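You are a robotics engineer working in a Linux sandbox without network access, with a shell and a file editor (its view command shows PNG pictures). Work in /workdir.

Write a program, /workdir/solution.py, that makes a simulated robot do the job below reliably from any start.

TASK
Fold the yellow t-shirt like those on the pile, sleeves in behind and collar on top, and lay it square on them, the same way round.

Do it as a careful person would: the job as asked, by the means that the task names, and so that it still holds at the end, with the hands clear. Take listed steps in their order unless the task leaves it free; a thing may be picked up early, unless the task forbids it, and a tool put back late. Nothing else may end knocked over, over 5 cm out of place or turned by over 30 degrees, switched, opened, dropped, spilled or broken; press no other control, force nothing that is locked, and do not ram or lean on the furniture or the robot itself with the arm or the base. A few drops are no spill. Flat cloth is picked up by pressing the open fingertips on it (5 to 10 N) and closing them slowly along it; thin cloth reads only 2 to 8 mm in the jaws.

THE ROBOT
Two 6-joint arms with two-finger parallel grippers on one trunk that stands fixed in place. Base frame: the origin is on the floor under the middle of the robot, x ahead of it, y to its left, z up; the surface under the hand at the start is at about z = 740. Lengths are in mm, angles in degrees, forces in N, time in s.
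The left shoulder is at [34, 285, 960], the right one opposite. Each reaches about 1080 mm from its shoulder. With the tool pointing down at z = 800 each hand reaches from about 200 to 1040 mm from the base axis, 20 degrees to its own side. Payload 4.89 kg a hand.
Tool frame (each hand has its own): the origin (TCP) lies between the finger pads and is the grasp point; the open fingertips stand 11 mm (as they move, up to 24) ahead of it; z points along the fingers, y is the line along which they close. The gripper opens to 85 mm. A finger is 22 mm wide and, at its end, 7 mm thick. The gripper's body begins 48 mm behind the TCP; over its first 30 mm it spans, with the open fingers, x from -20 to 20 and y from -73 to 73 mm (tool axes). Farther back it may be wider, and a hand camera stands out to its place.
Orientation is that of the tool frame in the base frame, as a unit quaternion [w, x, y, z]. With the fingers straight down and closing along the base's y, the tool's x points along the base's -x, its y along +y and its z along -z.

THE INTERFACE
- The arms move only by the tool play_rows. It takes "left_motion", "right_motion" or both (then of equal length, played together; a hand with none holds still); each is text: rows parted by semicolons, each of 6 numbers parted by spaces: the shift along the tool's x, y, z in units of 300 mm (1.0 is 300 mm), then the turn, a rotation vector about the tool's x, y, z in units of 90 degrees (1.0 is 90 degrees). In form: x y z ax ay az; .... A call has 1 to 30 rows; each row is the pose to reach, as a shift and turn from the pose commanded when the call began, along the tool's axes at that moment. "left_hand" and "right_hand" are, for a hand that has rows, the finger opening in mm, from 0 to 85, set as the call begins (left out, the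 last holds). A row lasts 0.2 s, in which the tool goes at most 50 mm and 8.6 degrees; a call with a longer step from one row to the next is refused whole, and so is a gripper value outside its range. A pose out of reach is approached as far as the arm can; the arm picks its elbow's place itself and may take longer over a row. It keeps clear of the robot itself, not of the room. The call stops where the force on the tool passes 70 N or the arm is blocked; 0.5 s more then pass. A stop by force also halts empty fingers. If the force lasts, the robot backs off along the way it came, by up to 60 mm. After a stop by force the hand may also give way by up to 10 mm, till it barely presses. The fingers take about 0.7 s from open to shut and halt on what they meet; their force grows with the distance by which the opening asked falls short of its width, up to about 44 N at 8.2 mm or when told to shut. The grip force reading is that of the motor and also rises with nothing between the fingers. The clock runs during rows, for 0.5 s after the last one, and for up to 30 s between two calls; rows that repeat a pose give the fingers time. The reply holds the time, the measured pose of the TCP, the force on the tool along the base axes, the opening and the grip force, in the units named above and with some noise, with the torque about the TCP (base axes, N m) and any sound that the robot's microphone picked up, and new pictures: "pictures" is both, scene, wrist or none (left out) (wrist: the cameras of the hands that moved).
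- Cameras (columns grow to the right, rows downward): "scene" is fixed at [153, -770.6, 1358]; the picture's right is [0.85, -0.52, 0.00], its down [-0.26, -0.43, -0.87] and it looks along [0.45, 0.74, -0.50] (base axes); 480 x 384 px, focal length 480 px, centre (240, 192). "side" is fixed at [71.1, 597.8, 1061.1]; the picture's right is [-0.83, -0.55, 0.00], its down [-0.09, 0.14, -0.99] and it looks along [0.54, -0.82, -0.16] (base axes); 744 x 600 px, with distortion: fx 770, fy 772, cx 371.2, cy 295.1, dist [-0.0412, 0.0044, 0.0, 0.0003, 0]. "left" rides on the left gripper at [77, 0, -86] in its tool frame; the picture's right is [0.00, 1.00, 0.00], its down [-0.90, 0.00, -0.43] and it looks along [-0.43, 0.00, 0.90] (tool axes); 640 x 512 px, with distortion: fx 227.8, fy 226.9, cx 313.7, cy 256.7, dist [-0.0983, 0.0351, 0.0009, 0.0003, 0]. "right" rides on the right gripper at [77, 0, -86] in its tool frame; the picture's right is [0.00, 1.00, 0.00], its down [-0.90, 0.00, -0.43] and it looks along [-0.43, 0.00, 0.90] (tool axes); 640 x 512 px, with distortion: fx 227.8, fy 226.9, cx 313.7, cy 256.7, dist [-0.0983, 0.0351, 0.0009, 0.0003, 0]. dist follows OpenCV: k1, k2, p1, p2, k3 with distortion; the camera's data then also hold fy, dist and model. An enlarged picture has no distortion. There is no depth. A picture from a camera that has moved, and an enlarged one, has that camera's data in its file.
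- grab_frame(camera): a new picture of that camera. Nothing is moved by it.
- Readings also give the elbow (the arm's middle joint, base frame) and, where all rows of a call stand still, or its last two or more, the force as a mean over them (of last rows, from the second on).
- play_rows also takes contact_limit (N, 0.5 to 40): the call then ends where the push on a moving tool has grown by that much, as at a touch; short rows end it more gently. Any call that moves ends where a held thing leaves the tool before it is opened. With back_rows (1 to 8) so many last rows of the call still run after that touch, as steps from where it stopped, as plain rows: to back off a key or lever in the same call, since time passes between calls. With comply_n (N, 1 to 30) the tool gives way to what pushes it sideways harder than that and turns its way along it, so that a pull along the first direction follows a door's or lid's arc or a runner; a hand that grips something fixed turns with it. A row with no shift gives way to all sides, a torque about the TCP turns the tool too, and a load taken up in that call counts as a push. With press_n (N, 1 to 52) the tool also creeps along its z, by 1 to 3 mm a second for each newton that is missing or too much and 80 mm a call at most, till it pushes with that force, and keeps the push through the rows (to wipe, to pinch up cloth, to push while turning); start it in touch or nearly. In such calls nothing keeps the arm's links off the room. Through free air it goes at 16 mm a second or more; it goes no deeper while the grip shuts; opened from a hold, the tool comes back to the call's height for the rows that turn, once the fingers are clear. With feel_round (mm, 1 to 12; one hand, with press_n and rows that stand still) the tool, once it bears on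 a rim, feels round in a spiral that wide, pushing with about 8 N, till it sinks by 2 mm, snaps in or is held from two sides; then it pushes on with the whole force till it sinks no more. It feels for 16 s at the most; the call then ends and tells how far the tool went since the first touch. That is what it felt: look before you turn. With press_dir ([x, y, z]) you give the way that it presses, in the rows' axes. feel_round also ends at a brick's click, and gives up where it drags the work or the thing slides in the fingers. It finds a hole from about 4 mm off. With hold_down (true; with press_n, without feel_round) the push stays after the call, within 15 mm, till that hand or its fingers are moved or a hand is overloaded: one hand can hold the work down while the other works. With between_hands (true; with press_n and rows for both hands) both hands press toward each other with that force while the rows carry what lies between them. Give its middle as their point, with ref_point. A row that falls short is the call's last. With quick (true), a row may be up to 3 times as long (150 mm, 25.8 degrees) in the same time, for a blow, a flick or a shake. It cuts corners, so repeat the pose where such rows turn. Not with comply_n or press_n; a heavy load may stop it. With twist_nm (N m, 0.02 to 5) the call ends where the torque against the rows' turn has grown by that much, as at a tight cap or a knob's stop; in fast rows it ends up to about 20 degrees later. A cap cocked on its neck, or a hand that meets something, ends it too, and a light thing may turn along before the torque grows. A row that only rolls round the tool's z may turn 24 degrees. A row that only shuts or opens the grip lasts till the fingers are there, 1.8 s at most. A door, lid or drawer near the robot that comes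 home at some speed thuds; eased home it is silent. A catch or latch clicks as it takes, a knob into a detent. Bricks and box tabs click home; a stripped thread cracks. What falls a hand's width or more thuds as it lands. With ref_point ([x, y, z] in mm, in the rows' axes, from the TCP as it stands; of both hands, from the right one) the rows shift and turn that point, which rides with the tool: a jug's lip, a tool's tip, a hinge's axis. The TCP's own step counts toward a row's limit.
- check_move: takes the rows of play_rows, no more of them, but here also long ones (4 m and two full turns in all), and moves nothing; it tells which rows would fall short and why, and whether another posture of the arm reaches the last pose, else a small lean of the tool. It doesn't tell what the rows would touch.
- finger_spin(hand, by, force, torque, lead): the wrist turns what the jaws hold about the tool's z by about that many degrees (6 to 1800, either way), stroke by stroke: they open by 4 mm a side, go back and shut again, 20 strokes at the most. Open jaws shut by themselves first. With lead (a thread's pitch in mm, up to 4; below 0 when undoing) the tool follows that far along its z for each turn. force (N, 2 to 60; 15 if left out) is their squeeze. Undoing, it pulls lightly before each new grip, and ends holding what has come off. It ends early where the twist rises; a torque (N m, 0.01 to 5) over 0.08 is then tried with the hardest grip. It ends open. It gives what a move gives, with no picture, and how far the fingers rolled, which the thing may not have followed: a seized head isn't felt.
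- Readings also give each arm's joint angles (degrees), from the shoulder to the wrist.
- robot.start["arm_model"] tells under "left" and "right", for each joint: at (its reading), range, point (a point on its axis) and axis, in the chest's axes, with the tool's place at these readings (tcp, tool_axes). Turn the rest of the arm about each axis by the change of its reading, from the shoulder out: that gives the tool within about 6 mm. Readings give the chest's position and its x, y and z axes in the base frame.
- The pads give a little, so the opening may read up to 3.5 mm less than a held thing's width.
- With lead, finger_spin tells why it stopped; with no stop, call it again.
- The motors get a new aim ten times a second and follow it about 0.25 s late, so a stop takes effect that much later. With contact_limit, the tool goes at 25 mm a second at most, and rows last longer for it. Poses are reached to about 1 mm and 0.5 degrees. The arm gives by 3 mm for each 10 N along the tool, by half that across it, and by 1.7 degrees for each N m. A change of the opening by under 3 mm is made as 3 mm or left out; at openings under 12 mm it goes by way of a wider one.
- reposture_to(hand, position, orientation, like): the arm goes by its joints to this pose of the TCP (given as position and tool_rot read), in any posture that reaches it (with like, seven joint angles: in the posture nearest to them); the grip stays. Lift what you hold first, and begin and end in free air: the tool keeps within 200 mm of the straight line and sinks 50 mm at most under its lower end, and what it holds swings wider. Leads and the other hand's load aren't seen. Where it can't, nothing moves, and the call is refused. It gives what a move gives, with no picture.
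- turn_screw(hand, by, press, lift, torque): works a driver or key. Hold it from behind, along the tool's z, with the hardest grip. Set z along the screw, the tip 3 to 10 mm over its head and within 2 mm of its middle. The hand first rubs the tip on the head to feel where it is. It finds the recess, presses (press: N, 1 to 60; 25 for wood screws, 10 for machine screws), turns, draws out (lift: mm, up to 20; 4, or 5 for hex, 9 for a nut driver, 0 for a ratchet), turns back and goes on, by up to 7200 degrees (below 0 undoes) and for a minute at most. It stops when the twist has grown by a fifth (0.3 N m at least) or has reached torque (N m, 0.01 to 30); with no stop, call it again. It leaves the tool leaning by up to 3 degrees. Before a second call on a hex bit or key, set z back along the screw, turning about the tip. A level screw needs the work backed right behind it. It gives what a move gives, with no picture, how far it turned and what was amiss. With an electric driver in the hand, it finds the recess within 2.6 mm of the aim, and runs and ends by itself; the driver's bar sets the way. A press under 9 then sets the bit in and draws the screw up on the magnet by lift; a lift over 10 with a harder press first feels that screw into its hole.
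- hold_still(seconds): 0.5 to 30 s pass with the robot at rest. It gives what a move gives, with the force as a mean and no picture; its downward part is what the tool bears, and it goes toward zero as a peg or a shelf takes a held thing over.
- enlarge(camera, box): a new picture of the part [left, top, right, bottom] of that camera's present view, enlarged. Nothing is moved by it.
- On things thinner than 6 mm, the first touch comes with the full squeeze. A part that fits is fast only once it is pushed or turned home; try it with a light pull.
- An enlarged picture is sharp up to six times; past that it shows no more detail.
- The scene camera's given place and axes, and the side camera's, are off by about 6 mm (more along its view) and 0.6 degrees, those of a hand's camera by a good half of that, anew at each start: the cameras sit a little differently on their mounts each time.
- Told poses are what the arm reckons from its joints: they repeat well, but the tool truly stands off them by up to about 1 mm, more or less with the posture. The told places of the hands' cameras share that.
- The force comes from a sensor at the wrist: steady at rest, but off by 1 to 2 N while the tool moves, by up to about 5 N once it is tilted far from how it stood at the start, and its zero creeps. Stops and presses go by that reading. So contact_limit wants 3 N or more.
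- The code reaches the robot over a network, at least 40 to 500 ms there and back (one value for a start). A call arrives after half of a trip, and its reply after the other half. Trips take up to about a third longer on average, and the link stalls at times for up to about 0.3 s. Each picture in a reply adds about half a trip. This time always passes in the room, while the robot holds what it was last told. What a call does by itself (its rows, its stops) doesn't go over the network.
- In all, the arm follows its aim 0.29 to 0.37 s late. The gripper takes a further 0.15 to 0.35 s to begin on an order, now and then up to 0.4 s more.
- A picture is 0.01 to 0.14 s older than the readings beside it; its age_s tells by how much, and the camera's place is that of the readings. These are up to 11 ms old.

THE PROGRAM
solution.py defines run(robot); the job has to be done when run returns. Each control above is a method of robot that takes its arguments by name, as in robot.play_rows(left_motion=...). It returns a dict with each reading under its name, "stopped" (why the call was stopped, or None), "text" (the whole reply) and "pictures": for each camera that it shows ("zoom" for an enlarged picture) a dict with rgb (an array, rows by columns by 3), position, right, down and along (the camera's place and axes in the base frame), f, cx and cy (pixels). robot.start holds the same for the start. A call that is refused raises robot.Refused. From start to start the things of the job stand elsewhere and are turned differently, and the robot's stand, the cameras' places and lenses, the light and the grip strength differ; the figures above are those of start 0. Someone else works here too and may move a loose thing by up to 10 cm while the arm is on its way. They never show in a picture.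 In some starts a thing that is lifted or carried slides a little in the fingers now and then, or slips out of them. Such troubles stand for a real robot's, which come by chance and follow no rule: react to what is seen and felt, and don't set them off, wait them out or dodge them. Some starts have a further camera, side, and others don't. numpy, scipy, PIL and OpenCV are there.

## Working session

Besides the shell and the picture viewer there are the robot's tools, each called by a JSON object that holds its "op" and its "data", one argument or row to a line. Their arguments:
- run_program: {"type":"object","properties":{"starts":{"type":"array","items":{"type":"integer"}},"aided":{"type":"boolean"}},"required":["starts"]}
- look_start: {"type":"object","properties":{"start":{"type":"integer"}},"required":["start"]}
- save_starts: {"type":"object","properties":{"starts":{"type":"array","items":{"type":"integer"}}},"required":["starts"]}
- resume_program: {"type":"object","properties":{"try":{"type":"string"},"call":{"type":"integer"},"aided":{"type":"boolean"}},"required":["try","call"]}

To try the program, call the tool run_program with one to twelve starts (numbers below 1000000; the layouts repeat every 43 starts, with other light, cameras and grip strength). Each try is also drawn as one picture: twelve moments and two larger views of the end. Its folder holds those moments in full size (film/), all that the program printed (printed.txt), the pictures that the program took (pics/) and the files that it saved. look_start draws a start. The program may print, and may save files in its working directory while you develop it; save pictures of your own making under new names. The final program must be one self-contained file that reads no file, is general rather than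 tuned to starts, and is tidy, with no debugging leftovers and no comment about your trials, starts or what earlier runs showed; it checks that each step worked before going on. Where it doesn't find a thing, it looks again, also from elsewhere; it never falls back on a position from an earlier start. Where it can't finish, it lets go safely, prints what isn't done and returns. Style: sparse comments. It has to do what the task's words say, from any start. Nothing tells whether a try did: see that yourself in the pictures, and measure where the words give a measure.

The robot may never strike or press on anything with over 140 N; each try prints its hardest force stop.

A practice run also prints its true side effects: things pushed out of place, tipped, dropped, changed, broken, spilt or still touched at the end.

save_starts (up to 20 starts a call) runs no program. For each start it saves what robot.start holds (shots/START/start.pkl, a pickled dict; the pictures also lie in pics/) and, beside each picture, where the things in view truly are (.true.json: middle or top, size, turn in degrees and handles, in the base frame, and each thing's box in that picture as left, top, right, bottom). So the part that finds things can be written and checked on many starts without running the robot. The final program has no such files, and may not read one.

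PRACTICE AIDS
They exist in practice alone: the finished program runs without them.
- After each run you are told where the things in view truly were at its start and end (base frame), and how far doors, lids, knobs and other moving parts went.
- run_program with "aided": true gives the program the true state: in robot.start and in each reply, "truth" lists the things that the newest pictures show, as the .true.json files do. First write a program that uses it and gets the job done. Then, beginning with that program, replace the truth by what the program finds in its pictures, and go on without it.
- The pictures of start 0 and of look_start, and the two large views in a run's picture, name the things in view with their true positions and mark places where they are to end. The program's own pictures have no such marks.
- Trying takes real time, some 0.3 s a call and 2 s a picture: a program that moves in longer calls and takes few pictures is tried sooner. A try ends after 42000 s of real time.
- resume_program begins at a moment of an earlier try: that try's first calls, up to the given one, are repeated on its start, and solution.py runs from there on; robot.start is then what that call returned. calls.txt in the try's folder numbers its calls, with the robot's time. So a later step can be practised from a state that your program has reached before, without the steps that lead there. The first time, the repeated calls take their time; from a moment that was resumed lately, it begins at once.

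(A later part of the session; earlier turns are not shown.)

View /tmp/s.png

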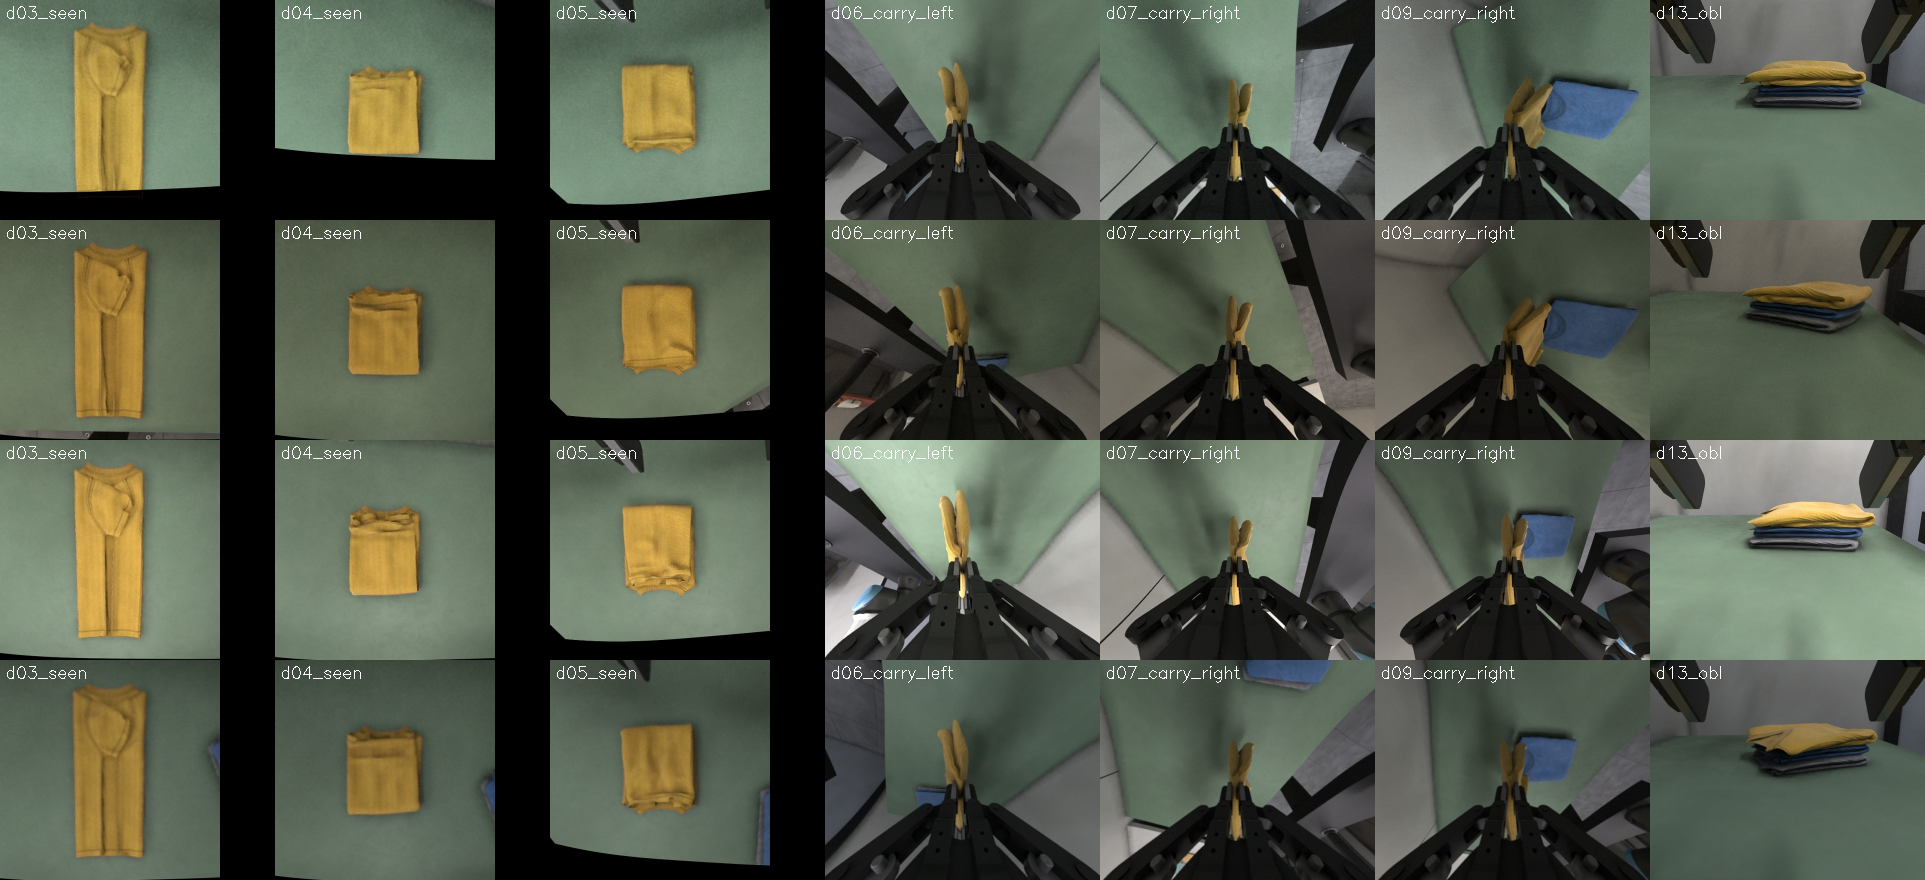

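```bash
cd /workdir; ls; ls dev; cat dev/main.py
```

```text
dev
mont.py
pics
runs
sheet.py
shots
solution.py
start0
summ.py
vis.py
base5.py
common.py
dbg.py
dry.py
e1.py
e2.py
e3.py
e4.py
e5.py
e6.py
e6full.py
kin.py
lib.py
main.py
off.py
x10.py
"""Folds the yellow t-shirt like those on the pile and lays it square on them.

The shirt lies back up. Its sides are folded in and its hem is folded up to the
collar. The pack is then turned round on the table, lifted by the fold with both
hands and drawn over the pile, which brings the collar on top.
"""
import cv2
import numpy as np
from scipy.ndimage import distance_transform_edt, map_coordinates
from scipy.optimize import least_squares
from scipy.spatial import cKDTree
from scipy.spatial.transform import Rotation
from scipy.stats import theilslopes

HANDS = ('left', 'right')
SIDE = {'left': 1, 'right': -1}
OTHER = {'left': 'right', 'right': 'left'}
UP = np.array([0.0, 0.0, 1.0])

TABLE = 740.0
TIP = 24.0          # ends of the nearly shut fingers, ahead of the TCP
OPEN = 85.0
EMPTY = 0.7         # shut jaws read less than this with nothing in them
CELL = 1.5          # grid of the top views
THICKNESS = 21.0    # of a folded t-shirt
TAPER = 8.0         # the hem half is folded narrower, to stay hidden underneath
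LOOKOUTS = ((600, 0), (550, -400), (550, 400), (420, 0), (750, 0))


class Trouble(Exception):
    pass


class Stopped(Trouble):
    pass


# ---------------------------------------------------------------- geometry

def unit(v):
    return np.asarray(v, float) / np.linalg.norm(v)


def at(xy, z=0.0):
    return np.array([xy[0], xy[1], z], float)


def heading(v):
    return float(np.degrees(np.arctan2(v[1], v[0])))


def wrap(angle, period=360.0):
    return (angle + period / 2) % period - period / 2


def turn(axis, angle):
    return Rotation.from_rotvec(unit(axis) * np.radians(angle)).as_matrix()


def down(yaw):
    return turn(UP, yaw) @ np.diag([-1.0, 1.0, -1.0])


class Frame:
    """Level axes: u along the heading, v to its left."""

    def __init__(self, origin, yaw):
        self.origin, self.yaw = np.asarray(origin, float)[:2], yaw
        self.u = turn(UP, yaw)[:2, 0]
        self.v = turn(UP, yaw)[:2, 1]

    def __call__(self, u, v):
        return self.origin + u * self.u + v * self.v

    def local(self, points):
        offset = np.asarray(points)[..., :2] - self.origin
        return offset @ self.u, offset @ self.v


class Outline:
    """A garment's rim, with axes from the middle of its straight end to its collar end."""

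    def __init__(self, rim, yaw, straight=0.8):
        self.rim = rim
        for _ in range(3):
            axes = Frame(rim.mean(axis=0), yaw)
            u, v = axes.local(rim)
            share = (u - u.min()) / np.ptp(u)
            flank = (share > 0.1) & (share < straight)
            mid = (v[flank].min() + v[flank].max()) / 2
            sides = {s: self.line(u, v, flank & (s * (v - mid) > 0)) for s in (1, -1)}
            yaw += np.degrees(np.arctan((sides[1][0] + sides[-1][0]) / 2))
        skew, base = self.line(v, u, (share < 0.3) & (abs(v - mid) < 0.35 * np.ptp(v[flank])))
        self.corner = {}
        for s, (slope, offset) in sides.items():
            across = offset + slope * base
            self.corner[s] = axes(base + skew * across, across)
        collar = v[u > u.max() - 16]
        self.neck = axes(u.max(), (collar.min() + collar.max()) / 2)
        self.axes = Frame((self.corner[1] + self.corner[-1]) / 2, yaw)
        self.end = Frame(self.axes.origin, heading(self.corner[1] - self.corner[-1]) - 90)
        self.end_width = np.linalg.norm(self.corner[1] - self.corner[-1])
        self.width = sides[1][1] - sides[-1][1]
        self.length = self.axes.local(rim)[0].max()
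        self.middle = Frame(self.axes(self.length / 2, 0), yaw)

    @staticmethod
    def line(x, y, chosen):
        if chosen.sum() < 8:
            raise Trouble('the garment shows no straight edges')
        return theilslopes(y[chosen], x[chosen])[:2]

    def overhang(self):
        u, v = self.axes.local(self.rim)
        return max(-u.min(), abs(v).max() - self.width / 2)


def centroid(rim):
    m = cv2.moments(rim.astype(np.float32))
    return np.array([m['m10'], m['m01']]) / m['m00']


def area(rim):
    return cv2.contourArea(rim.astype(np.float32))


def collar_heading(rim):
    """The heading of a flat or folded t-shirt: along its mirror line, to the narrower end."""
    tree, middle = cKDTree(rim), centroid(rim)

    def lopsided(yaw):
        axes = Frame(middle, yaw)
        return tree.query(rim[::3] - 2 * np.outer(axes.local(rim[::3])[1], axes.v))[0].mean()

    yaw = min(range(180), key=lopsided)
    u, v = Frame(middle, yaw).local(rim)
    backwards = np.ptp(v[u > u.max() - 10]) > np.ptp(v[u < u.min() + 10])
    return wrap(yaw + 180.0 * backwards)


# ---------------------------------------------------------------- vision

class View:
    """A hand camera's picture, down to the row where the fingers begin."""

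    def __init__(self, hand, reply):
        picture = reply['pictures'][hand]
        self.hand = hand
        self.focal = np.array([picture['f'], picture.get('fy', picture['f'])])
        self.centre = np.array([picture['cx'], picture['cy']])
        self.dist = np.asarray(picture.get('dist', np.zeros(5)), float)
        self.told = (np.asarray(picture['position'], float),
                     np.column_stack([picture[k] for k in ('right', 'down', 'along')]))
        self.origin, self.axes = self.told
        clear = 0.12 if reply[hand + '_opening'] > 75 else 0.06
        rgb = picture['rgb'][:int(self.centre[1] + clear * self.focal[1])].astype(np.float32)
        rgb = cv2.GaussianBlur(rgb, (0, 0), 0.8) + 4
        self.tint = rgb / rgb.sum(axis=2, keepdims=True)

    def remount(self, error):
        origin, axes = self.told
        self.origin = origin + axes @ error[:3]
        self.axes = axes @ Rotation.from_rotvec(error[3:], degrees=True).as_matrix()
        return self

    def yellow(self):
        red, green, blue = np.moveaxis(self.tint, 2, 0)
        return (red - blue > 0.16) & (red > green) & (green > blue + 0.05)

    def other_colours(self):
        table = np.median(self.tint[~self.yellow()], axis=0)
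        return ((np.linalg.norm(self.tint - table, axis=2) > 0.095)
                & (np.linalg.norm(self.tint - 1 / 3, axis=2) > 0.065) & ~self.yellow())

    def pixels(self, points):
        x, y, depth = np.moveaxis((points - self.origin) @ self.axes, -1, 0)
        x, y = x / np.maximum(depth, 1), y / np.maximum(depth, 1)
        r2 = np.minimum(x * x + y * y, 5)
        k1, k2, p1, p2, k3 = self.dist
        gain = 1 + r2 * (k1 + r2 * (k2 + r2 * k3)) + 2 * (p1 * y + p2 * x) * (r2 < 5)
        return np.stack([x * gain + p2 * r2, y * gain + p1 * r2], axis=-1) * self.focal + self.centre

    def shows(self, pixels, margin=1):
        limit = np.array(self.tint.shape[1::-1]) - 1 - margin
        return ((pixels > margin) & (pixels < limit)).all(axis=-1)

    def on_level(self, pixels, z):
        plain = cv2.undistortPoints(((pixels - self.centre) / self.focal)[:, None], np.eye(3), self.dist)
        rays = np.column_stack([plain[:, 0], np.ones(len(pixels))]) @ self.axes.T
        return self.origin + rays * ((z - self.origin[2]) / rays[:, 2:])


class TopView:
    """Where a colour lies on a level; each spot is taken from the camera most nearly over it."""

    def __init__(self, views, colour, middle, z, radius=420):
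        self.corner = np.asarray(middle[:2], float) - radius
        steps = np.arange(0, 2 * radius, CELL)
        x, y = np.meshgrid(self.corner[0] + steps, self.corner[1] + steps)
        points = np.dstack([x, y, np.full_like(x, z)])
        self.mask = np.zeros(x.shape, np.uint8)
        nearest = np.full(x.shape, np.inf)
        for view in views:
            pixels = view.pixels(points)
            away = np.hypot(x - view.origin[0], y - view.origin[1])
            better = view.shows(pixels) & (away < nearest)
            found = cv2.remap(colour(view).astype(np.float32), pixels.astype(np.float32), None, cv2.INTER_LINEAR)
            self.mask[better] = found[better] > 0.5
            nearest[better] = away[better]
        self.seen = np.isfinite(nearest)

    def rims(self, least=15000):
        mask = cv2.morphologyEx(self.mask, cv2.MORPH_OPEN, np.ones((3, 3), np.uint8))
        contours = cv2.findContours(mask, cv2.RETR_EXTERNAL, cv2.CHAIN_APPROX_NONE)[0]
        rims = [self.corner + CELL * c[:, 0] for c in contours]
        return sorted((rim for rim in rims if area(rim) > least), key=area, reverse=True)

    def differs_from(self, rim):
        expected = np.zeros_like(self.mask)
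        cv2.fillPoly(expected, [np.round((rim - self.corner) / CELL).astype(np.int32)], 1)
        wrong = ((expected != self.mask) & self.seen).astype(np.uint8)
        return cv2.erode(wrong, np.ones((7, 7), np.uint8)).sum() > 20


def calibrate(views):
    """Finds how each hand's camera sits on its mount, by making its views of the flat shirt agree."""
    edges, fields = [], []
    for view in views:
        mask = view.yellow()
        contours = cv2.findContours(mask.astype(np.uint8), cv2.RETR_EXTERNAL, cv2.CHAIN_APPROX_NONE)[0]
        if not contours:
            return None
        edge = max(contours, key=cv2.contourArea)[::3, 0].astype(float)
        edges.append(edge[view.shows(edge, 4)])
        fields.append(cv2.GaussianBlur(distance_transform_edt(~mask) - distance_transform_edt(mask) + mask,
                                       (0, 0), 1))

    def carried(i, j):
        return views[j].pixels(views[i].on_level(edges[i], TABLE + 3))

    pairs = [(i, j, views[j].shows(carried(i, j), 12))
             for i in range(len(views)) for j in range(len(views)) if i != j]
    spread = np.array([3.0, 3.0, 5.0, 0.4, 0.4, 0.4])

    def mounts(x):
        return {'left': x[:6] * spread, 'right': x[6:] * spread}

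    def misfit(x):
        for view in views:
            view.remount(mounts(x)[view.hand])
        return np.concatenate([x] + [map_coordinates(fields[j], carried(i, j)[shared].T[::-1], order=1, mode='nearest')
                                     for i, j, shared in pairs])

    fit = least_squares(misfit, np.zeros(12), loss='soft_l1', max_nfev=25)
    return mounts(fit.x) if np.percentile(abs(fit.fun), 90) < 1.5 and abs(fit.x).max() < 4 else None


# ---------------------------------------------------------------- motion

class Arms:
    """Moves the hands; a pose is (place of the fingertips, rotation matrix)."""

    def __init__(self, robot):
        self.robot = robot
        self.reply = robot.start
        self.shoulder = {h: np.add(robot.start['chest position'], robot.start['arm_model'][h]['point'][0])
                         for h in HANDS}

    def pose(self, hand):
        w, x, y, z = self.reply[hand + '_tool_rot']
        rotation = Rotation.from_quat([x, y, z, w]).as_matrix()
        return self.reply[hand + '_position'] + TIP * rotation[:, 2], rotation

    def holds(self, hand):
        return EMPTY < self.reply[hand + '_opening'] < 15

    def stretch(self, hand, tip, rotation):
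        """How far the forearm's end would be from the shoulder."""
        wrist = tip - 266 * rotation[:, 2] - self.shoulder[hand]
        swing = heading(wrist) + SIDE[hand] * np.degrees(np.arcsin(134 / max(np.hypot(*wrist[:2]), 135)))
        plane = Frame((0, 0), swing)
        end = wrist - 100 * unit(np.cross(rotation[:, 2], at(plane.v)))
        return np.hypot(end[:2] @ plane.u, end[2])

    def within_reach(self, hand, tip, rotation, most=57):
        """The rotation, leaned no more than the arm needs to get there; None if it can't."""
        axis = np.cross(tip - self.shoulder[hand], UP)
        way = 1 if self.stretch(hand, tip, rotation) > 500 else -1
        for lean in range(most + 1):
            leaned = turn(axis, way * lean) @ rotation
            if 175 <= self.stretch(hand, tip, leaned) <= 790 + 0.4 * lean:
                return leaned
        return None

    def play(self, rows, grip=None, **options):
        for hand, steps in rows.items():
            options[hand + '_motion'] = '; '.join(' '.join('%.5f' % n for n in row) for row in steps)
            if grip is not None:
                options[hand + '_hand'] = float(grip)
        self.reply = self.robot.play_rows(**options)
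        if self.reply['stopped']:
            raise Stopped(self.reply['stopped'])

    def stay(self, hands, rows=1, **options):
        self.play({h: np.zeros((rows, 6)) for h in hands}, **options)

    def move(self, paths, step=45.0, grip=None, pictures='none', **options):
        """Takes the hands through their lists of poses together, by so many mm a row."""
        tracks = self.sample(paths, step)
        count = len(next(iter(tracks.values())))
        for first in range(0, count, 30):
            rows = {h: [self.row(h, *pose) for pose in track[first:first + 30]] for h, track in tracks.items()}
            self.play(rows, None if first else grip, pictures=pictures if first + 30 >= count else 'none', **options)

    def shift(self, hands, offsets, **options):
        self.move({h: [(self.pose(h)[0] + offset, self.pose(h)[1]) for offset in offsets] for h in hands}, **options)

    def row(self, hand, tip, rotation):
        start, axes = self.pose(hand)
        shift = axes.T @ (tip - start - TIP * (rotation[:, 2] - axes[:, 2]))
        return np.append(shift / 300, Rotation.from_matrix(axes.T @ rotation).as_rotvec(degrees=True) / 90)

    def sample(self, paths, step):
        legs = {}
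        for hand, path in paths.items():
            knots = [self.pose(hand)] + [(tip, self.within_reach(hand, tip, r)) for tip, r in path]
            if any(r is None for _, r in knots):
                raise Trouble('the %s hand cannot reach that far' % hand)
            legs[hand] = [(p, r, q - p, Rotation.from_matrix(r.T @ s).as_rotvec())
                          for (p, r), (q, s) in zip(knots, knots[1:])]
        rows = np.max([[max(np.linalg.norm(shift) / step, np.degrees(np.linalg.norm(spin)) / 8, 1e-3)
                        for _, _, shift, spin in leg] for leg in legs.values()], axis=0)
        ends = np.cumsum(rows)
        tracks = {h: [] for h in legs}
        for t in np.linspace(0, ends[-1], int(np.ceil(ends[-1])) + 1)[1:]:
            i = min(np.searchsorted(ends, t), len(ends) - 1)
            share = 1 - (ends[i] - t) / rows[i]
            for hand, leg in legs.items():
                tip, rotation, shift, spin = leg[i]
                tracks[hand].append((tip + share * shift, rotation @ Rotation.from_rotvec(share * spin).as_matrix()))
        return tracks


def abreast(hand, yaw, lean, pitch=0.0):
    """For hands side by side: jaws closing along the heading, camera and wrist leaning outward.

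    A positive pitch points the fingers along the heading."""
    axes = Frame((0, 0), yaw)
    return turn(at(axes.v), -pitch) @ turn(at(axes.u), -SIDE[hand] * lean) @ down(yaw - SIDE[hand] * 90)
< truncated lines 377-439 >
...m = self.yellow_rim(place, 420, 3)
            place = Frame(centroid(rim), collar_heading(rim))
            if abs(place.yaw) > 60:
                raise Trouble('the t-shirt does not lie with its hem toward the robot')
            mounts = calibrate(self.views() + self.look_from(place, 190, 110, 80) + self.look_from(place, 330, 190, -40))
            if mounts:
                self.mounts = mounts
                break
        self.flat = self.shirt = Outline(self.yellow_rim(place, 400, 3), place.yaw, 0.5)

    def pile_rim(self, view, near, z, radius):
        """The nearest patch of another colour that has the size and shape of a folded t-shirt."""
        rims = [rim for rim in TopView([view], View.other_colours, near, z, radius).rims(0.1 * area(self.flat.rim))
                if 0.8 * area(cv2.convexHull(rim.astype(np.float32))) < area(rim) < 0.5 * area(self.flat.rim)]
        return min(rims, key=lambda rim: np.linalg.norm(centroid(rim) - near), default=None)

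    def look_down(self, place, z):
        """One hand's view from straight over a place, with the other hand out of the way."""
        hand = 'left' if place.origin[1] > 0 else 'right'
        aside = (550, place.origin[1] - SIDE[hand] * 400)
        self.travel({hand: (at(place(50, 0), z), down(place.yaw)), OTHER[hand]: (at(aside, z), down(0))},
                    grip=OPEN, pictures='wrist')
        return self.views([hand])[0]

    def find_pile(self):
        known = [self.pile.middle.origin] if self.pile else []
        for lookout in (None,) + LOOKOUTS:
            if lookout:
                self.look_from(Frame(lookout, 0), 400)
            rims = [self.pile_rim(view, self.flat.middle.origin, TABLE + 30, 750) for view in self.views()]
            places = sorted((centroid(rim) for rim in rims if rim is not None),
                            key=lambda place: np.linalg.norm(place - self.flat.middle.origin))
            for place in known + places:
                if self.measure_pile(place):
                    return
            known = []
        raise Trouble('the pile is not to be seen')

    def measure_pile(self, place):
        """Crosses the sight lines to the top garment from beside and from above for its height."""
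        beside = self.look_down(Frame(place - (0, np.sign(place[1]) * 200), 0), TABLE + 340)
        first = self.pile_rim(beside, place, TABLE + 30, 350)
        if first is None:
            return False
        place = centroid(first)
        above = self.look_down(Frame(place, 0), TABLE + 280)
        second = self.pile_rim(above, place, TABLE + 30, 350)
        if second is None or abs(area(first) / area(second) - 1) > 0.2:
            return False
        rays = [at(centroid(rim), TABLE + 30) - view.origin for rim, view in ((first, beside), (second, above))]
        reach, miss = np.linalg.lstsq(np.column_stack([rays[0], -rays[1]]), above.origin - beside.origin, rcond=None)[:2]
        level = above.origin[2] + reach[1] * rays[1][2]
        rim = self.pile_rim(above, place, level, 350)
        if rim is None or miss.sum() > 8 ** 2 or not TABLE < level < TABLE + 150:
            return False
        self.pile, self.pile_top = Outline(rim, collar_heading(rim)), level + THICKNESS / 2
        if abs(self.pile.axes.yaw) > 60:
            raise Trouble('the collars on the pile do not point away from the robot')
        return True

    # handling cloth

    def pinch(self, grips, gap, level):
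        """Closes the fingers on the cloth; False, with the hands raised, if it has moved or is missed."""
        arms, hands = self.arms, list(grips)
        arms.move({h: [(at((tip[0], arms.pose(h)[0][1]), TABLE + 220), r), (tip + 60 * UP, r), (tip, r)]
                   for h, (tip, r) in grips.items()}, grip=gap, pictures='wrist')
        if not any(TopView([view], View.yellow, grips[view.hand][0], TABLE + level, 100).differs_from(self.shirt.rim)
                   for view in self.views(hands)):
            arms.stay(hands, 5, press_n=7.5)
            arms.stay(hands, 3, grip=0, press_n=7.5)
            if all(arms.holds(h) for h in hands):
                return True
            arms.stay(hands, grip=gap)
        arms.shift(hands, [60 * UP])
        return False

    def release(self, hands, way, stroke=35):
        """Opens a little and strokes the edge that was held flat."""
        self.arms.stay(hands, grip=25)
        self.arms.shift(hands, [at(5 * way, 4), at(stroke * way, 4), at((stroke + 10) * way, 50)], step=15)

    def fold_over(self, arcs, way, step):
        """Lays the held edge over; if it slips out before the top of the arc, lays it back."""
        arms, hand = self.arms, next(iter(arcs))
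        start = {h: arms.pose(h) for h in arcs}
        while True:
            try:
                arms.move(arcs, step)
                return self.release(list(arcs), way)
            except Stopped:
                if all(arms.holds(h) for h in arcs):
                    raise
            done = int(np.argmin([np.linalg.norm(tip - arms.pose(hand)[0]) for tip, _ in arcs[hand]]))
            if start and done < 0.6 * len(arcs[hand]):
                arcs, way = {h: arc[done::-1] + [(start[h][0] + 5 * UP, start[h][1])] for h, arc in arcs.items()}, -way
            else:
                arcs = {h: arc[done:] for h, arc in arcs.items()}
            if start is None and any(arms.holds(h) for h in arcs):
                raise Trouble('the fold was stopped twice')
            start = None

    def slide(self, source, target, level, force):
        """Presses the open fingers on the pack and carries its middle from one frame to the other."""
        arms = self.arms
        hand = 'left' if source.origin[1] > 0 else 'right'
        angle = wrap(target.yaw - source.yaw)
        yaw = wrap(source.yaw, 180) - (90 * np.sign(angle) if abs(angle) > 60 else 0)
        aside = at((550, source.origin[1] - SIDE[hand] * 380), level + 260)
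        self.travel({hand: (at(source.origin, level + 90), down(yaw)), OTHER[hand]: (aside, down(0))}, grip=OPEN)
        arms.move({hand: [(at(source.origin, level + 2), down(yaw))]}, step=25)
        arms.stay([hand], 4, press_n=force)
        for shares in ((0.25, 0.5), (0.75, 1.0)):
            z = arms.pose(hand)[0][2]
            arms.move({hand: [(at(source.origin + s * (target.origin - source.origin), z), down(yaw + s * angle))
                              for s in shares]}, step=12, press_n=force)
        arms.shift([hand], [80 * UP])

    # the steps

    def fold_sides(self):
        for side in (-1, 1):
            for attempt in range(5):
                axes, edges = self.lying_out(side)
                if not edges:
                    break
                if attempt == 4:
                    raise Trouble('a side does not stay folded in')
                self.fold_side(side, axes, edges)
                self.see_shirt(0.5)

    def lying_out(self, side):
        """The shirt's axes, and for hem and sleeve, if not folded in yet: (edge, outward, bite, crease)."""
        shirt, half = self.shirt, self.pile.width / 2
        hem = shirt.end.origin
        for s in (-1, 1):
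            if s * (shirt.corner[s] - shirt.neck) @ shirt.end.v > self.flat.end_width / 2 - 25:
                hem = shirt.corner[s] - s * shirt.end.v * self.flat.end_width / 2
        axes = Frame(hem, heading(shirt.neck - hem))
        u, v = axes.local(shirt.rim)
        sleeve_hand = 'left' if side > 0 else 'right'
        edges = {}
        out = (side * v)[abs(u - 28) < 8].max()
        if out > half + 20:
            edges[OTHER[sleeve_hand]] = (axes(28, side * out), side * axes.v, 22, half + 10 - TAPER)
        tip = shirt.rim[np.argmax(np.where(u > shirt.length / 2, side * v + 0.25 * u, -np.inf))]
        if side * axes.local(tip)[1] > half + 25:
            near = shirt.rim[np.linalg.norm(shirt.rim - tip, axis=1) < 60]
            edges[sleeve_hand] = (tip, unit(tip - centroid(near)), 30, half + 10 - TAPER / 5)
        return axes, edges

    def fold_side(self, side, axes, edges, gap=34):
        drag = gap / 2 - 2      # the closing fingers draw the whole shirt outward
        grips, arcs = {}, {}
        for hand, (edge, outward, bite, crease) in edges.items():
            sleeve = SIDE[hand] == side
            skew = wrap(heading(outward) - axes.yaw - side * 90)
            spot = edge - (bite - gap / 2) * outward
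            grips[hand] = (at(spot, TABLE + 6), down(axes.yaw + skew))
            radius = side * axes.local(edge - bite * outward)[1] - crease
            landing = 14 if sleeve and side > 0 else 10
            arcs[hand] = [(at(axes(axes.local(spot)[0] + 4 * sleeve * min(t, 1), side * (crease + drag + radius * np.cos(t))),
                              TABLE + 2 + 0.9 * radius * np.sin(t) + landing * t / np.pi),
                           down(axes.yaw + skew * np.cos(t))) for t in np.linspace(0, np.pi, 13)[1:]]
        if self.pinch(grips, gap, 3):
            self.fold_over(arcs, -side * axes.v, 25)

    def fold_hem(self, gap=32, bite=24):
        for _ in range(4):
            strip = self.shirt = Outline(self.shirt.rim, self.shirt.axes.yaw)
            if strip.overhang() > 30 or strip.length < 0.9 * self.flat.length:
                raise Trouble('the folded sides do not make a straight strip')
            axes, half = strip.axes, strip.end_width / 2 - 17
            crease = strip.length / 2 - 9
            radius, drag = crease - bite, gap / 2 - 2
            grips = {h: (at(axes(bite - gap / 2, SIDE[h] * half), TABLE + 10), abreast(h, axes.yaw, 4, 8)) for h in HANDS}
            arcs = {h: [(at(axes(crease - drag - radius * np.cos(t) - 10 * t / np.pi, SIDE[h] * (half + 3 * min(t, 1))),
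                            TABLE + 3 + 0.9 * radius * np.sin(t) + 18 * t / np.pi),
                         abreast(h, axes.yaw, 4, -25 * t / np.pi)) for t in np.linspace(0, np.pi, 19)[1:]] for h in HANDS}
            if self.pinch(grips, gap, 5):
                self.fold_over(arcs, axes.u, 30)
            if self.see_shirt(0.8).length < 0.7 * self.flat.length:
                return self.check_pack()
        raise Trouble('the hem does not stay folded up')

    def check_pack(self):
        pack, pile = self.shirt, self.pile
        if max(abs(pack.length - pile.length), abs(pack.width - pile.width), pack.overhang()) > 35:
            raise Trouble('the folded t-shirt is not the shape of those on the pile')

    def turn_round(self):
        """Turns the pack, where the table is known to be free, till its fold points as the pile's collars do."""
        target = Frame(self.flat.middle.origin, self.pile.axes.yaw + 180)
        for _ in range(3):
            self.slide(self.shirt.middle, target, TABLE, 5)
            self.see_pack(target)
            self.check_pack()
            if abs(wrap(self.shirt.axes.yaw - target.yaw)) < 20:
                return
        raise Trouble('the folded t-shirt does not turn')

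    def carrying(self, axes, u, z, half, pitch=0.0):
        """Both hands' poses on the fold. Near the trunk the wrists lean away from it, clear of the shoulders."""
        nearest = min(axes(u, half)[0], axes(u, -half)[0] + 60)
        pitch = min(pitch, max((nearest - 390) / 3.0, -42))
        return {h: (at(axes(u, SIDE[h] * half), z), abreast(h, axes.yaw, self.LEAN[h], pitch)) for h in HANDS}

    def laying(self, length, half):
        """Poses that trail the hanging pack over the pile from its collar end and set the fold down last."""
        axes, last = self.pile.axes, 23 + (self.pile.length - length) / 2
        for first in np.arange(length + 12, length / 2, -5):
            over = self.carrying(axes, first, self.pile_top + length, half, self.PITCH)
            if all(self.arms.within_reach(h, *over[h], most=int(42 - 0.6 * self.PITCH)) is not None for h in HANDS):
                break
        return [over] + [self.carrying(axes, first + s * (last - first),
                                       self.pile_top + 16 + (length - 54) * (1 - s ** 1.4) ** 0.85, half, self.PITCH)
                         for s in np.linspace(0, 1, 13)]

    def carry(self, poses, step):
        self.arms.move({h: [pose[h] for pose in poses] for h in HANDS}, step)
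        if not all(self.arms.holds(h) for h in HANDS):
            raise Stopped('the t-shirt slipped out of a hand')

    def stack(self, gap=48, bite=30):
        for _ in range(4):
            pack = self.shirt
            fold, half = Frame(pack.end.origin, wrap(pack.end.yaw + 180)), pack.end_width / 2 - 24
            grips = {h: (at(fold(gap / 2 - bite, SIDE[h] * half), TABLE + 16 + 11 * np.sin(np.radians(self.LEAN[h]))),
                         abreast(h, fold.yaw, self.LEAN[h], -15)) for h in HANDS}
            if self.pinch(grips, gap, 11):
                break
            self.see_pack(pack.middle)
            self.check_pack()
        else:
            raise Trouble('the fingers get no hold on the fold')
        half += 3
        back, high = -0.65 * pack.length, self.pile_top + pack.length
        lift = [self.carrying(fold, back * (1 - np.cos(t)) - 10, TABLE + 8 + (pack.length - 35) * np.sin(t), half)
                for t in np.linspace(0, np.pi / 2, 10)[1:]] + [self.carrying(fold, back - 10, high, half)]
        self.carry(lift, 25)
        lay = self.laying(pack.length, half)
        start, goal = fold(back - 10, 0), (lay[0]['left'][0] + lay[0]['right'][0])[:2] / 2
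        self.carry([self.carrying(Frame(start + s * (goal - start), fold.yaw + s * (self.pile.axes.yaw - fold.yaw)), 0, high, half, s * self.PITCH)
                    for s in np.linspace(0, 1, 13)[1:]], 30)
        self.carry(lay[1:], 22)
        self.release(HANDS, -self.pile.axes.u, 25)

    def see_stacked(self):
        middle = self.pile.middle
        view = self.look_down(middle, self.pile_top + 250)
        rims = TopView([view], View.yellow, middle.origin, self.pile_top + 12).rims()
        if not rims:
            raise Trouble('the t-shirt is not on the pile')
        self.shirt = Outline(rims[0], middle.yaw)
        return self.shirt

    def square_up(self):
        for _ in range(3):
            pack, goal = self.see_stacked(), self.pile.middle
            if np.linalg.norm(pack.middle.origin - goal.origin) < 9 and abs(wrap(pack.middle.yaw - goal.yaw)) < 4:
                return
            self.slide(pack.middle, goal, self.pile_top, 3)


def run(robot):
    job = Job(robot)
    steps = [('finding the t-shirt', job.find_shirt), ('finding the pile', job.find_pile),
             ('folding the sides in', job.fold_sides), ('folding the hem up', job.fold_hem),
             ('turning it round', job.turn_round), ('laying it on the pile', job.stack),
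             ('squaring it on the pile', job.square_up)]
    for number, (_, step) in enumerate(steps):
        try:
            step()
        except (Trouble, robot.Refused) as why:
            print('Not done: %s (%s).' % (', '.join(name for name, _ in steps[number:]), why))
            return
```

```bash
cd /workdir; cat dev/dbg.py; echo ------; cat dev/x10.py; echo -----; cat dev/dry.py; echo -----; cat dev/off.py; echo -----; cat dev/kin.py; cat sheet.py
```

```text
# ======== development only
import time, pickle, traceback
T0 = time.time(); NPIC = [0]; TRUTH = {}
KEY = {(496,-127):0,(561,61):1,(594,-41):2,(551,34):3,(546,-40):4,(684,58):5,(674,49):6,(669,-69):7,(576,52):8,(540,-65):9,(533,-178):10,(522,-49):11,(549,24):12,(524,-53):13,(598,34):14,(698,112):15,(566,-70):16,(502,41):17,(621,43):18,(536,-22):19,(593,-4):20,(600,-8):21,(625,218):22,(553,45):23,(667,120):24,(584,30):25,(588,-32):26,(625,42):27,(625,-3):28,(603,-46):29}
def note(reply):
    for t in reply.get('truth') or []: TRUTH[t['name'].split()[-2]] = t
def layout():
    c = TRUTH['yellow']['centre']
    return KEY[min(KEY, key=lambda q: np.hypot(q[0] - c[0], q[1] - c[1]))]
def log(A, tag):
    r = A.reply
    print(tag, 't=%.1f' % r['clock'], r['stopped'] or '', *['| %s p=%s F=%s o=%s g=%s tilt=%d' % (h[0], np.round(A.pose(h)[0]).astype(int).tolist(), np.round(r[h + '_contact_force']).astype(int).tolist(), r[h + '_opening'], r[h + '_grasp_force'], np.degrees(np.arccos(min(1, -A.pose(h)[1][2, 2])))) for h in HANDS])
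_play = Arms.play
def play(self, rows, grip=None, **o):
    try: _play(self, rows, grip, **o)
    finally:
        note(self.reply)
        log(self, '  ' + '/'.join(f.name for f in traceback.extract_stack()[-4:-1] if f.name not in ('move', 'stay', 'run')))
Arms.play = play
def save(tag, rgb):
    NPIC[0] += 1
    cv2.imwrite('d%02d_%s.jpg' % (NPIC[0], tag), np.ascontiguousarray(rgb[:, :, ::-1]), [1, 92])
def ortho(job, hand, tag, F, z, r=280, rims=()):
    view = job.views([hand])[0]
    U, V = np.meshgrid(np.arange(r, -r, -1.), np.arange(r, -r, -1.), indexing='ij')
    P = F.origin + U[..., None] * F.u + V[..., None] * F.v
    im = cv2.remap(np.ascontiguousarray(job.arms.reply['pictures'][hand]['rgb']), view.pixels(np.dstack([P, np.full_like(U, z)])).astype('f4'), None, cv2.INTER_CUBIC)
    for rim, col in zip(rims, ((255, 0, 0), (255, 255, 255))):
        u, v = F.local(rim[::3]); ok = (abs(u) < r - 1) & (abs(v) < r - 1)
        im[np.round(r - u[ok]).astype(int), np.round(r - v[ok]).astype(int)] = col
    save(tag, im)
def loc(F, p):
    return np.round(np.stack(F.local(np.array(p, float)), -1)).astype(int).tolist()
def show(tag, o, F=None):
    print(tag, 'origin', o.axes.origin.round(1), 'yaw %.1f endyaw %.1f L %.1f W %.1f endW %.1f over %.1f neck' % (o.axes.yaw, wrap(o.end.yaw - o.axes.yaw), o.length, o.width, o.end_width, o.overhang()), loc(o.axes, o.neck), 'real %d' % (time.time() - T0))
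    sh = TRUTH.get('yellow'); F = F or o.axes
    if sh: print('   TRUE', tag, 'corners', loc(F, sh['corners']), 'own', loc(F, sh['own_corners']), [int(c[2]) for c in sh['own_corners']], 'neck', loc(F, sh['neck']), 'top', sh['top_z'], sh['lies_open'])
def zoom(job, tag, F, u0, u1, w, z0, z1, camera='side'):
    cam = job.arms.robot.start['pictures'].get(camera)
    if cam is None: return
    d = np.array([at(F(a, b), z) for a in (u0, u1) for b in (-w, w) for z in (z0, z1)]) - cam['position']
    a, b = cam['cx'] + cam['f'] * (d @ cam['right']) / (d @ cam['along']), cam['cy'] + cam['f'] * (d @ cam['down']) / (d @ cam['along'])
    h, w = cam['rgb'].shape[:2]
    try: save(tag, job.arms.robot.enlarge(camera=camera, box=[int(max(0, a.min())), int(max(0, b.min())), int(min(w, a.max())), int(min(h, b.max()))])['pictures']['zoom']['rgb'])
    except Exception as e: print('zoom failed')
def after(name, extra):
    old = getattr(Job, name)
    def new(self, *a, **k):
        out = old(self, *a, **k); extra(self); return out
    setattr(Job, name, new)
def seen(job):
    show('SEEN', job.shirt); ortho(job, 'right', 'seen', Frame(job.shirt.middle.origin, wrap(job.shirt.middle.yaw, 180)), 746, 280, [job.shirt.rim])
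def piled(job):
    p = job.pile
    print('PILE', p.middle.origin.round(1), 'yaw %.1f L %.1f W %.1f top %.1f' % (p.axes.yaw, p.length, p.width, job.pile_top), *(['ERR', loc(Frame(TRUTH['blue']['centre'], p.axes.yaw), p.middle.origin), round(p.axes.yaw - TRUTH['blue']['yaw'] - 90, 1)] if 'blue' in TRUTH else []))
def stacked(job):
    print('OFFSET', loc(job.pile.middle, job.shirt.middle.origin), round(job.shirt.axes.yaw - job.pile.axes.yaw, 1))
    show('END', job.shirt, Frame(TRUTH['blue']['centre'], TRUTH['blue']['yaw'] + 90) if 'blue' in TRUTH else None)
    ortho(job, 'right', 'end', job.pile.middle, job.pile_top + 12, 170, [job.shirt.rim, job.pile.rim])
after('find_shirt', lambda j: (print('MOUNTS', {h: m.round(2).tolist() for h, m in j.mounts.items()}), seen(j)))
after('see_shirt', seen); after('see_pack', seen); after('find_pile', piled); after('see_stacked', stacked)
def oblique(job, tag):
    o = job.pile.middle
    job.travel({'right': (at(o(50, 0), 1030), down(0)), 'left': (at(o.origin + [40, 340], 850), turn([1, 0, 0], -50) @ down(-90))}, grip=OPEN)
    save(tag, job.arms.robot.enlarge(camera='left', box=[180, 160, 450, 330])['pictures']['zoom']['rgb'][::-1, ::-1])
------
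def wrist(job):
    for h in HANDS: save('carry_' + h, job.arms.robot.grab_frame(camera=h)['pictures'][h]['rgb'])
after('carry', wrist)
VAR = {26: (8, 25, 15), 11: (8, 0, 15), 10: (8, 0, 28), 16: (8, 0, 15), 0: (12, 25, 15), 4: (12, 0, 25), 7: (4, 0, 15), 22: (8, 25, 15), 5: (12, 0, 15), 15: (4, 25, 8), 28: (12, 25, 15), 23: (8, 0, 6)}
def run(robot):
    global TAPER
    note(robot.start)
    TAPER, Job.PITCH, Job.LEAN['left'] = VAR[layout()]
    print('VARIANT', layout(), VAR[layout()])
    job = Job(robot)
    try:
        job.find_shirt(); job.find_pile(); job.fold_sides(); job.fold_hem(); job.turn_round(); job.stack()
        pack = job.see_stacked(); oblique(job, 'obl')
        goal = job.pile.middle
        if np.linalg.norm(pack.middle.origin - goal.origin) < 9: goal = Frame(pack.middle(12, 10), pack.middle.yaw + 5)
        print('SLIDE by', loc(pack.middle, goal.origin), goal.yaw - pack.middle.yaw)
        job.slide(pack.middle, goal, job.pile_top, 3)
        job.see_stacked()
    except Exception:
        print('FAILED', traceback.format_exc()[-900:])
    print(' ' * 3000)
-----
def run(robot):
    note(robot.start)
    job = Job(robot)
    try:
        job.find_shirt(); job.find_pile()
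        job.pile_top += 12
        job.look_from(job.flat.middle, 280)
        fold = Frame(job.flat.middle.origin, job.pile.axes.yaw)
        both = lambda poses, **o: job.arms.move({h: [p[h] for p in poses] for h in HANDS}, **o)
        both([job.carrying(fold, -40, 1000, 69)], grip=5)
        lay = job.laying(224, 69)
        start, goal = fold(-40, 0), (lay[0]['left'][0] + lay[0]['right'][0])[:2] / 2
        both([job.carrying(Frame(start + s * (goal - start), fold.yaw), 0, job.pile_top + 224, 69) for s in np.linspace(0, 1, 13)[1:]], pictures='wrist')
        print('OVER first', loc(job.pile.middle, goal), 'miss', [np.linalg.norm(job.arms.pose(h)[0] - lay[0][h][0]).round() for h in HANDS])
        both(lay[1:], step=22)
        print('LAID miss', [np.linalg.norm(job.arms.pose(h)[0] - lay[-1][h][0]).round() for h in HANDS])
        job.release(HANDS, -job.pile.axes.u, 25)
        job.look_down(job.pile.middle, job.pile_top + 250)
        oblique(job, 'obl')
    except Exception:
        print('FAILED', traceback.format_exc()[-900:])
    print(' ' * 3000)
-----
import sys, json, re, ast
sys.path.insert(0,'/workdir/dev')
from main import *
def loadview(run, n, hand, opening=85):
    c=json.load(open(f'/workdir/runs/{run}/pics/{n:03d}_{hand}.json')); c['rgb']=cv2.imread(f'/workdir/runs/{run}/pics/{n:03d}_{hand}.png')[:,:,::-1].copy()
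    m=re.search(r'MOUNTS (.*)',open(f'/workdir/runs/{run}/printed.txt').read())
    v=View(hand,{'pictures':{hand:c},hand+'_opening':opening}); v.rgb=c['rgb']
    return v.remount(np.array(ast.literal_eval(m.group(1))[hand])) if m else v
def orth(view,F,z,r,res=1.,rims=()):
    U,V=np.meshgrid(np.arange(r,-r,-res),np.arange(r,-r,-res),indexing='ij')
    P=F.origin+U[...,None]*F.u+V[...,None]*F.v
    im=cv2.remap(view.rgb,view.pixels(np.dstack([P,np.full_like(U,z)])).astype('f4'),None,cv2.INTER_CUBIC)
    for rim,col in zip(rims,((255,0,0),(255,255,255),(0,255,0))):
        u,v=F.local(rim); ok=(abs(u)<r-1)&(abs(v)<r-1)
        im[np.round((r-u[ok])/res).astype(int),np.round((r-v[ok])/res).astype(int)]=col
    return im
-----
import numpy as np
from e6full import unit, turn, at, UP, SIDE, pointing_down, DOWN, Frame, heading, leaned
def chain(hand, tip, R):
    s=SIDE[hand]; S=np.array([60,420*s,960.])
    W3=tip-266*R[:,2]; W=W3-S
    d=max(np.hypot(*W[:2]),135)
    az=np.arctan2(W[1],W[0])+s*np.arcsin(134/d)
    out=np.array([np.cos(az),np.sin(az),0]); a=np.cross(UP,out); n=-s*a
    e=unit(np.cross(R[:,2],a))
    W2=W3-100*e; W1=W2-127*n
    x,z=(W1-S)@out,(W1-S)[2]; D=min(np.hypot(x,z),816.9)
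    th=np.arctan2(z,x)+np.arccos((425**2+D*D-392**2)/(2*425*D))
    E=S+425*(np.cos(th)*out+np.sin(th)*UP)
    caps={'base':(S-[0,0,160],S+[0,0,10],65),'sh':(S,S+145*n,62),'upper':(S+138*n,E+138*n,52),'elbow':(E+145*n,E+20*n,60),'fore':(E+7*n,W1,42),'w1':(W1-10*n,W2,42),'w2':(W2-10*e,W3,42),'w3':(W3-10*R[:,2],tip-110*R[:,2],42),
      'fing':(tip-80*R[:,2]+35*R[:,1],tip-80*R[:,2]-35*R[:,1],22),'cam':(tip-120*R[:,2],tip-120*R[:,2]+80*R[:,0],22)}
    return caps
def segd(a,b,c,d):
    t=np.linspace(0,1,25)[:,None]
    P=a+t*(b-a); u=d-c
    k=np.clip((P-c)@u/(u@u),0,1)[:,None]
    return np.linalg.norm(P-c-k*u,axis=1).min()
def gap(L,R):
    A,B=chain('left',*L),chain('right',*R)
    return min((round(segd(*A[i][:2],*B[j][:2])-A[i][2]-B[j][2]),i,j) for i in A for j in B)
def pair(c,yaw,z,bl=0,br=0,al=15,ar=4,half=70):
    Q=Frame(c,yaw); o=[]
    for h,b,a in (('left',bl,al),('right',br,ar)):
        R=turn(at(Q.v,0),-b)@turn(at(Q.u,0),-SIDE[h]*a)@pointing_down(yaw-SIDE[h]*90)
        tip=at(Q(0,SIDE[h]*half),z)
        o.append((tip,leaned(h,tip,R)))
    return o
if __name__=='__main__':
    print('blocked',gap(*pair((262,-418),0,1007,half=79)))
    print('100 apart',gap(*pair((600,0),0,800,al=0,ar=0,half=50)))
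    for k,c,y in ((12,(436,-453),-20),(13,(455,-407),15),(2,(437,-464),5),(16,(365,-429),1),(0,(363,-546),-32),(4,(404,-566),-7),(23,(456,-339),23),(28,(411,-460),-1),(21,(402,-502),-11),('x',(350,-450),30),('y',(350,-400),-30),('z',(350,-520),15)):
        P=Frame(c,y)
        print(k,*[(b,gap(*pair(P(-117,0),y,810,b,b))) for b in (20,0,-15,-30)], 'right leans left', gap(*pair(P(-117,0),y,810,0,0,30,-15)))
import sys,cv2,numpy as np,glob
def sheet(files,out,cols=3,w=640):
    ims=[]
    h=int(w*0.8)
    for f in files:
        im=cv2.imread(f); s=min(w/im.shape[1],h/im.shape[0])
        im=cv2.resize(im,None,fx=s,fy=s,interpolation=cv2.INTER_AREA if s<1 else cv2.INTER_CUBIC)
        b=np.zeros((h,w,3),np.uint8); b[:im.shape[0],:im.shape[1]]=im[:h,:w]
        cv2.putText(b,f.split('/')[-1][:-4],(5,18),0,0.55,(255,255,255),1); ims.append(b)
    while len(ims)%cols: ims.append(np.zeros_like(ims[0]))
    cv2.imwrite(out,np.vstack([np.hstack(ims[k:k+cols]) for k in range(0,len(ims),cols)]))
if __name__=='__main__':
    sheet(sys.argv[3:],'/tmp/s.png',int(sys.argv[1]),int(sys.argv[2]))
```

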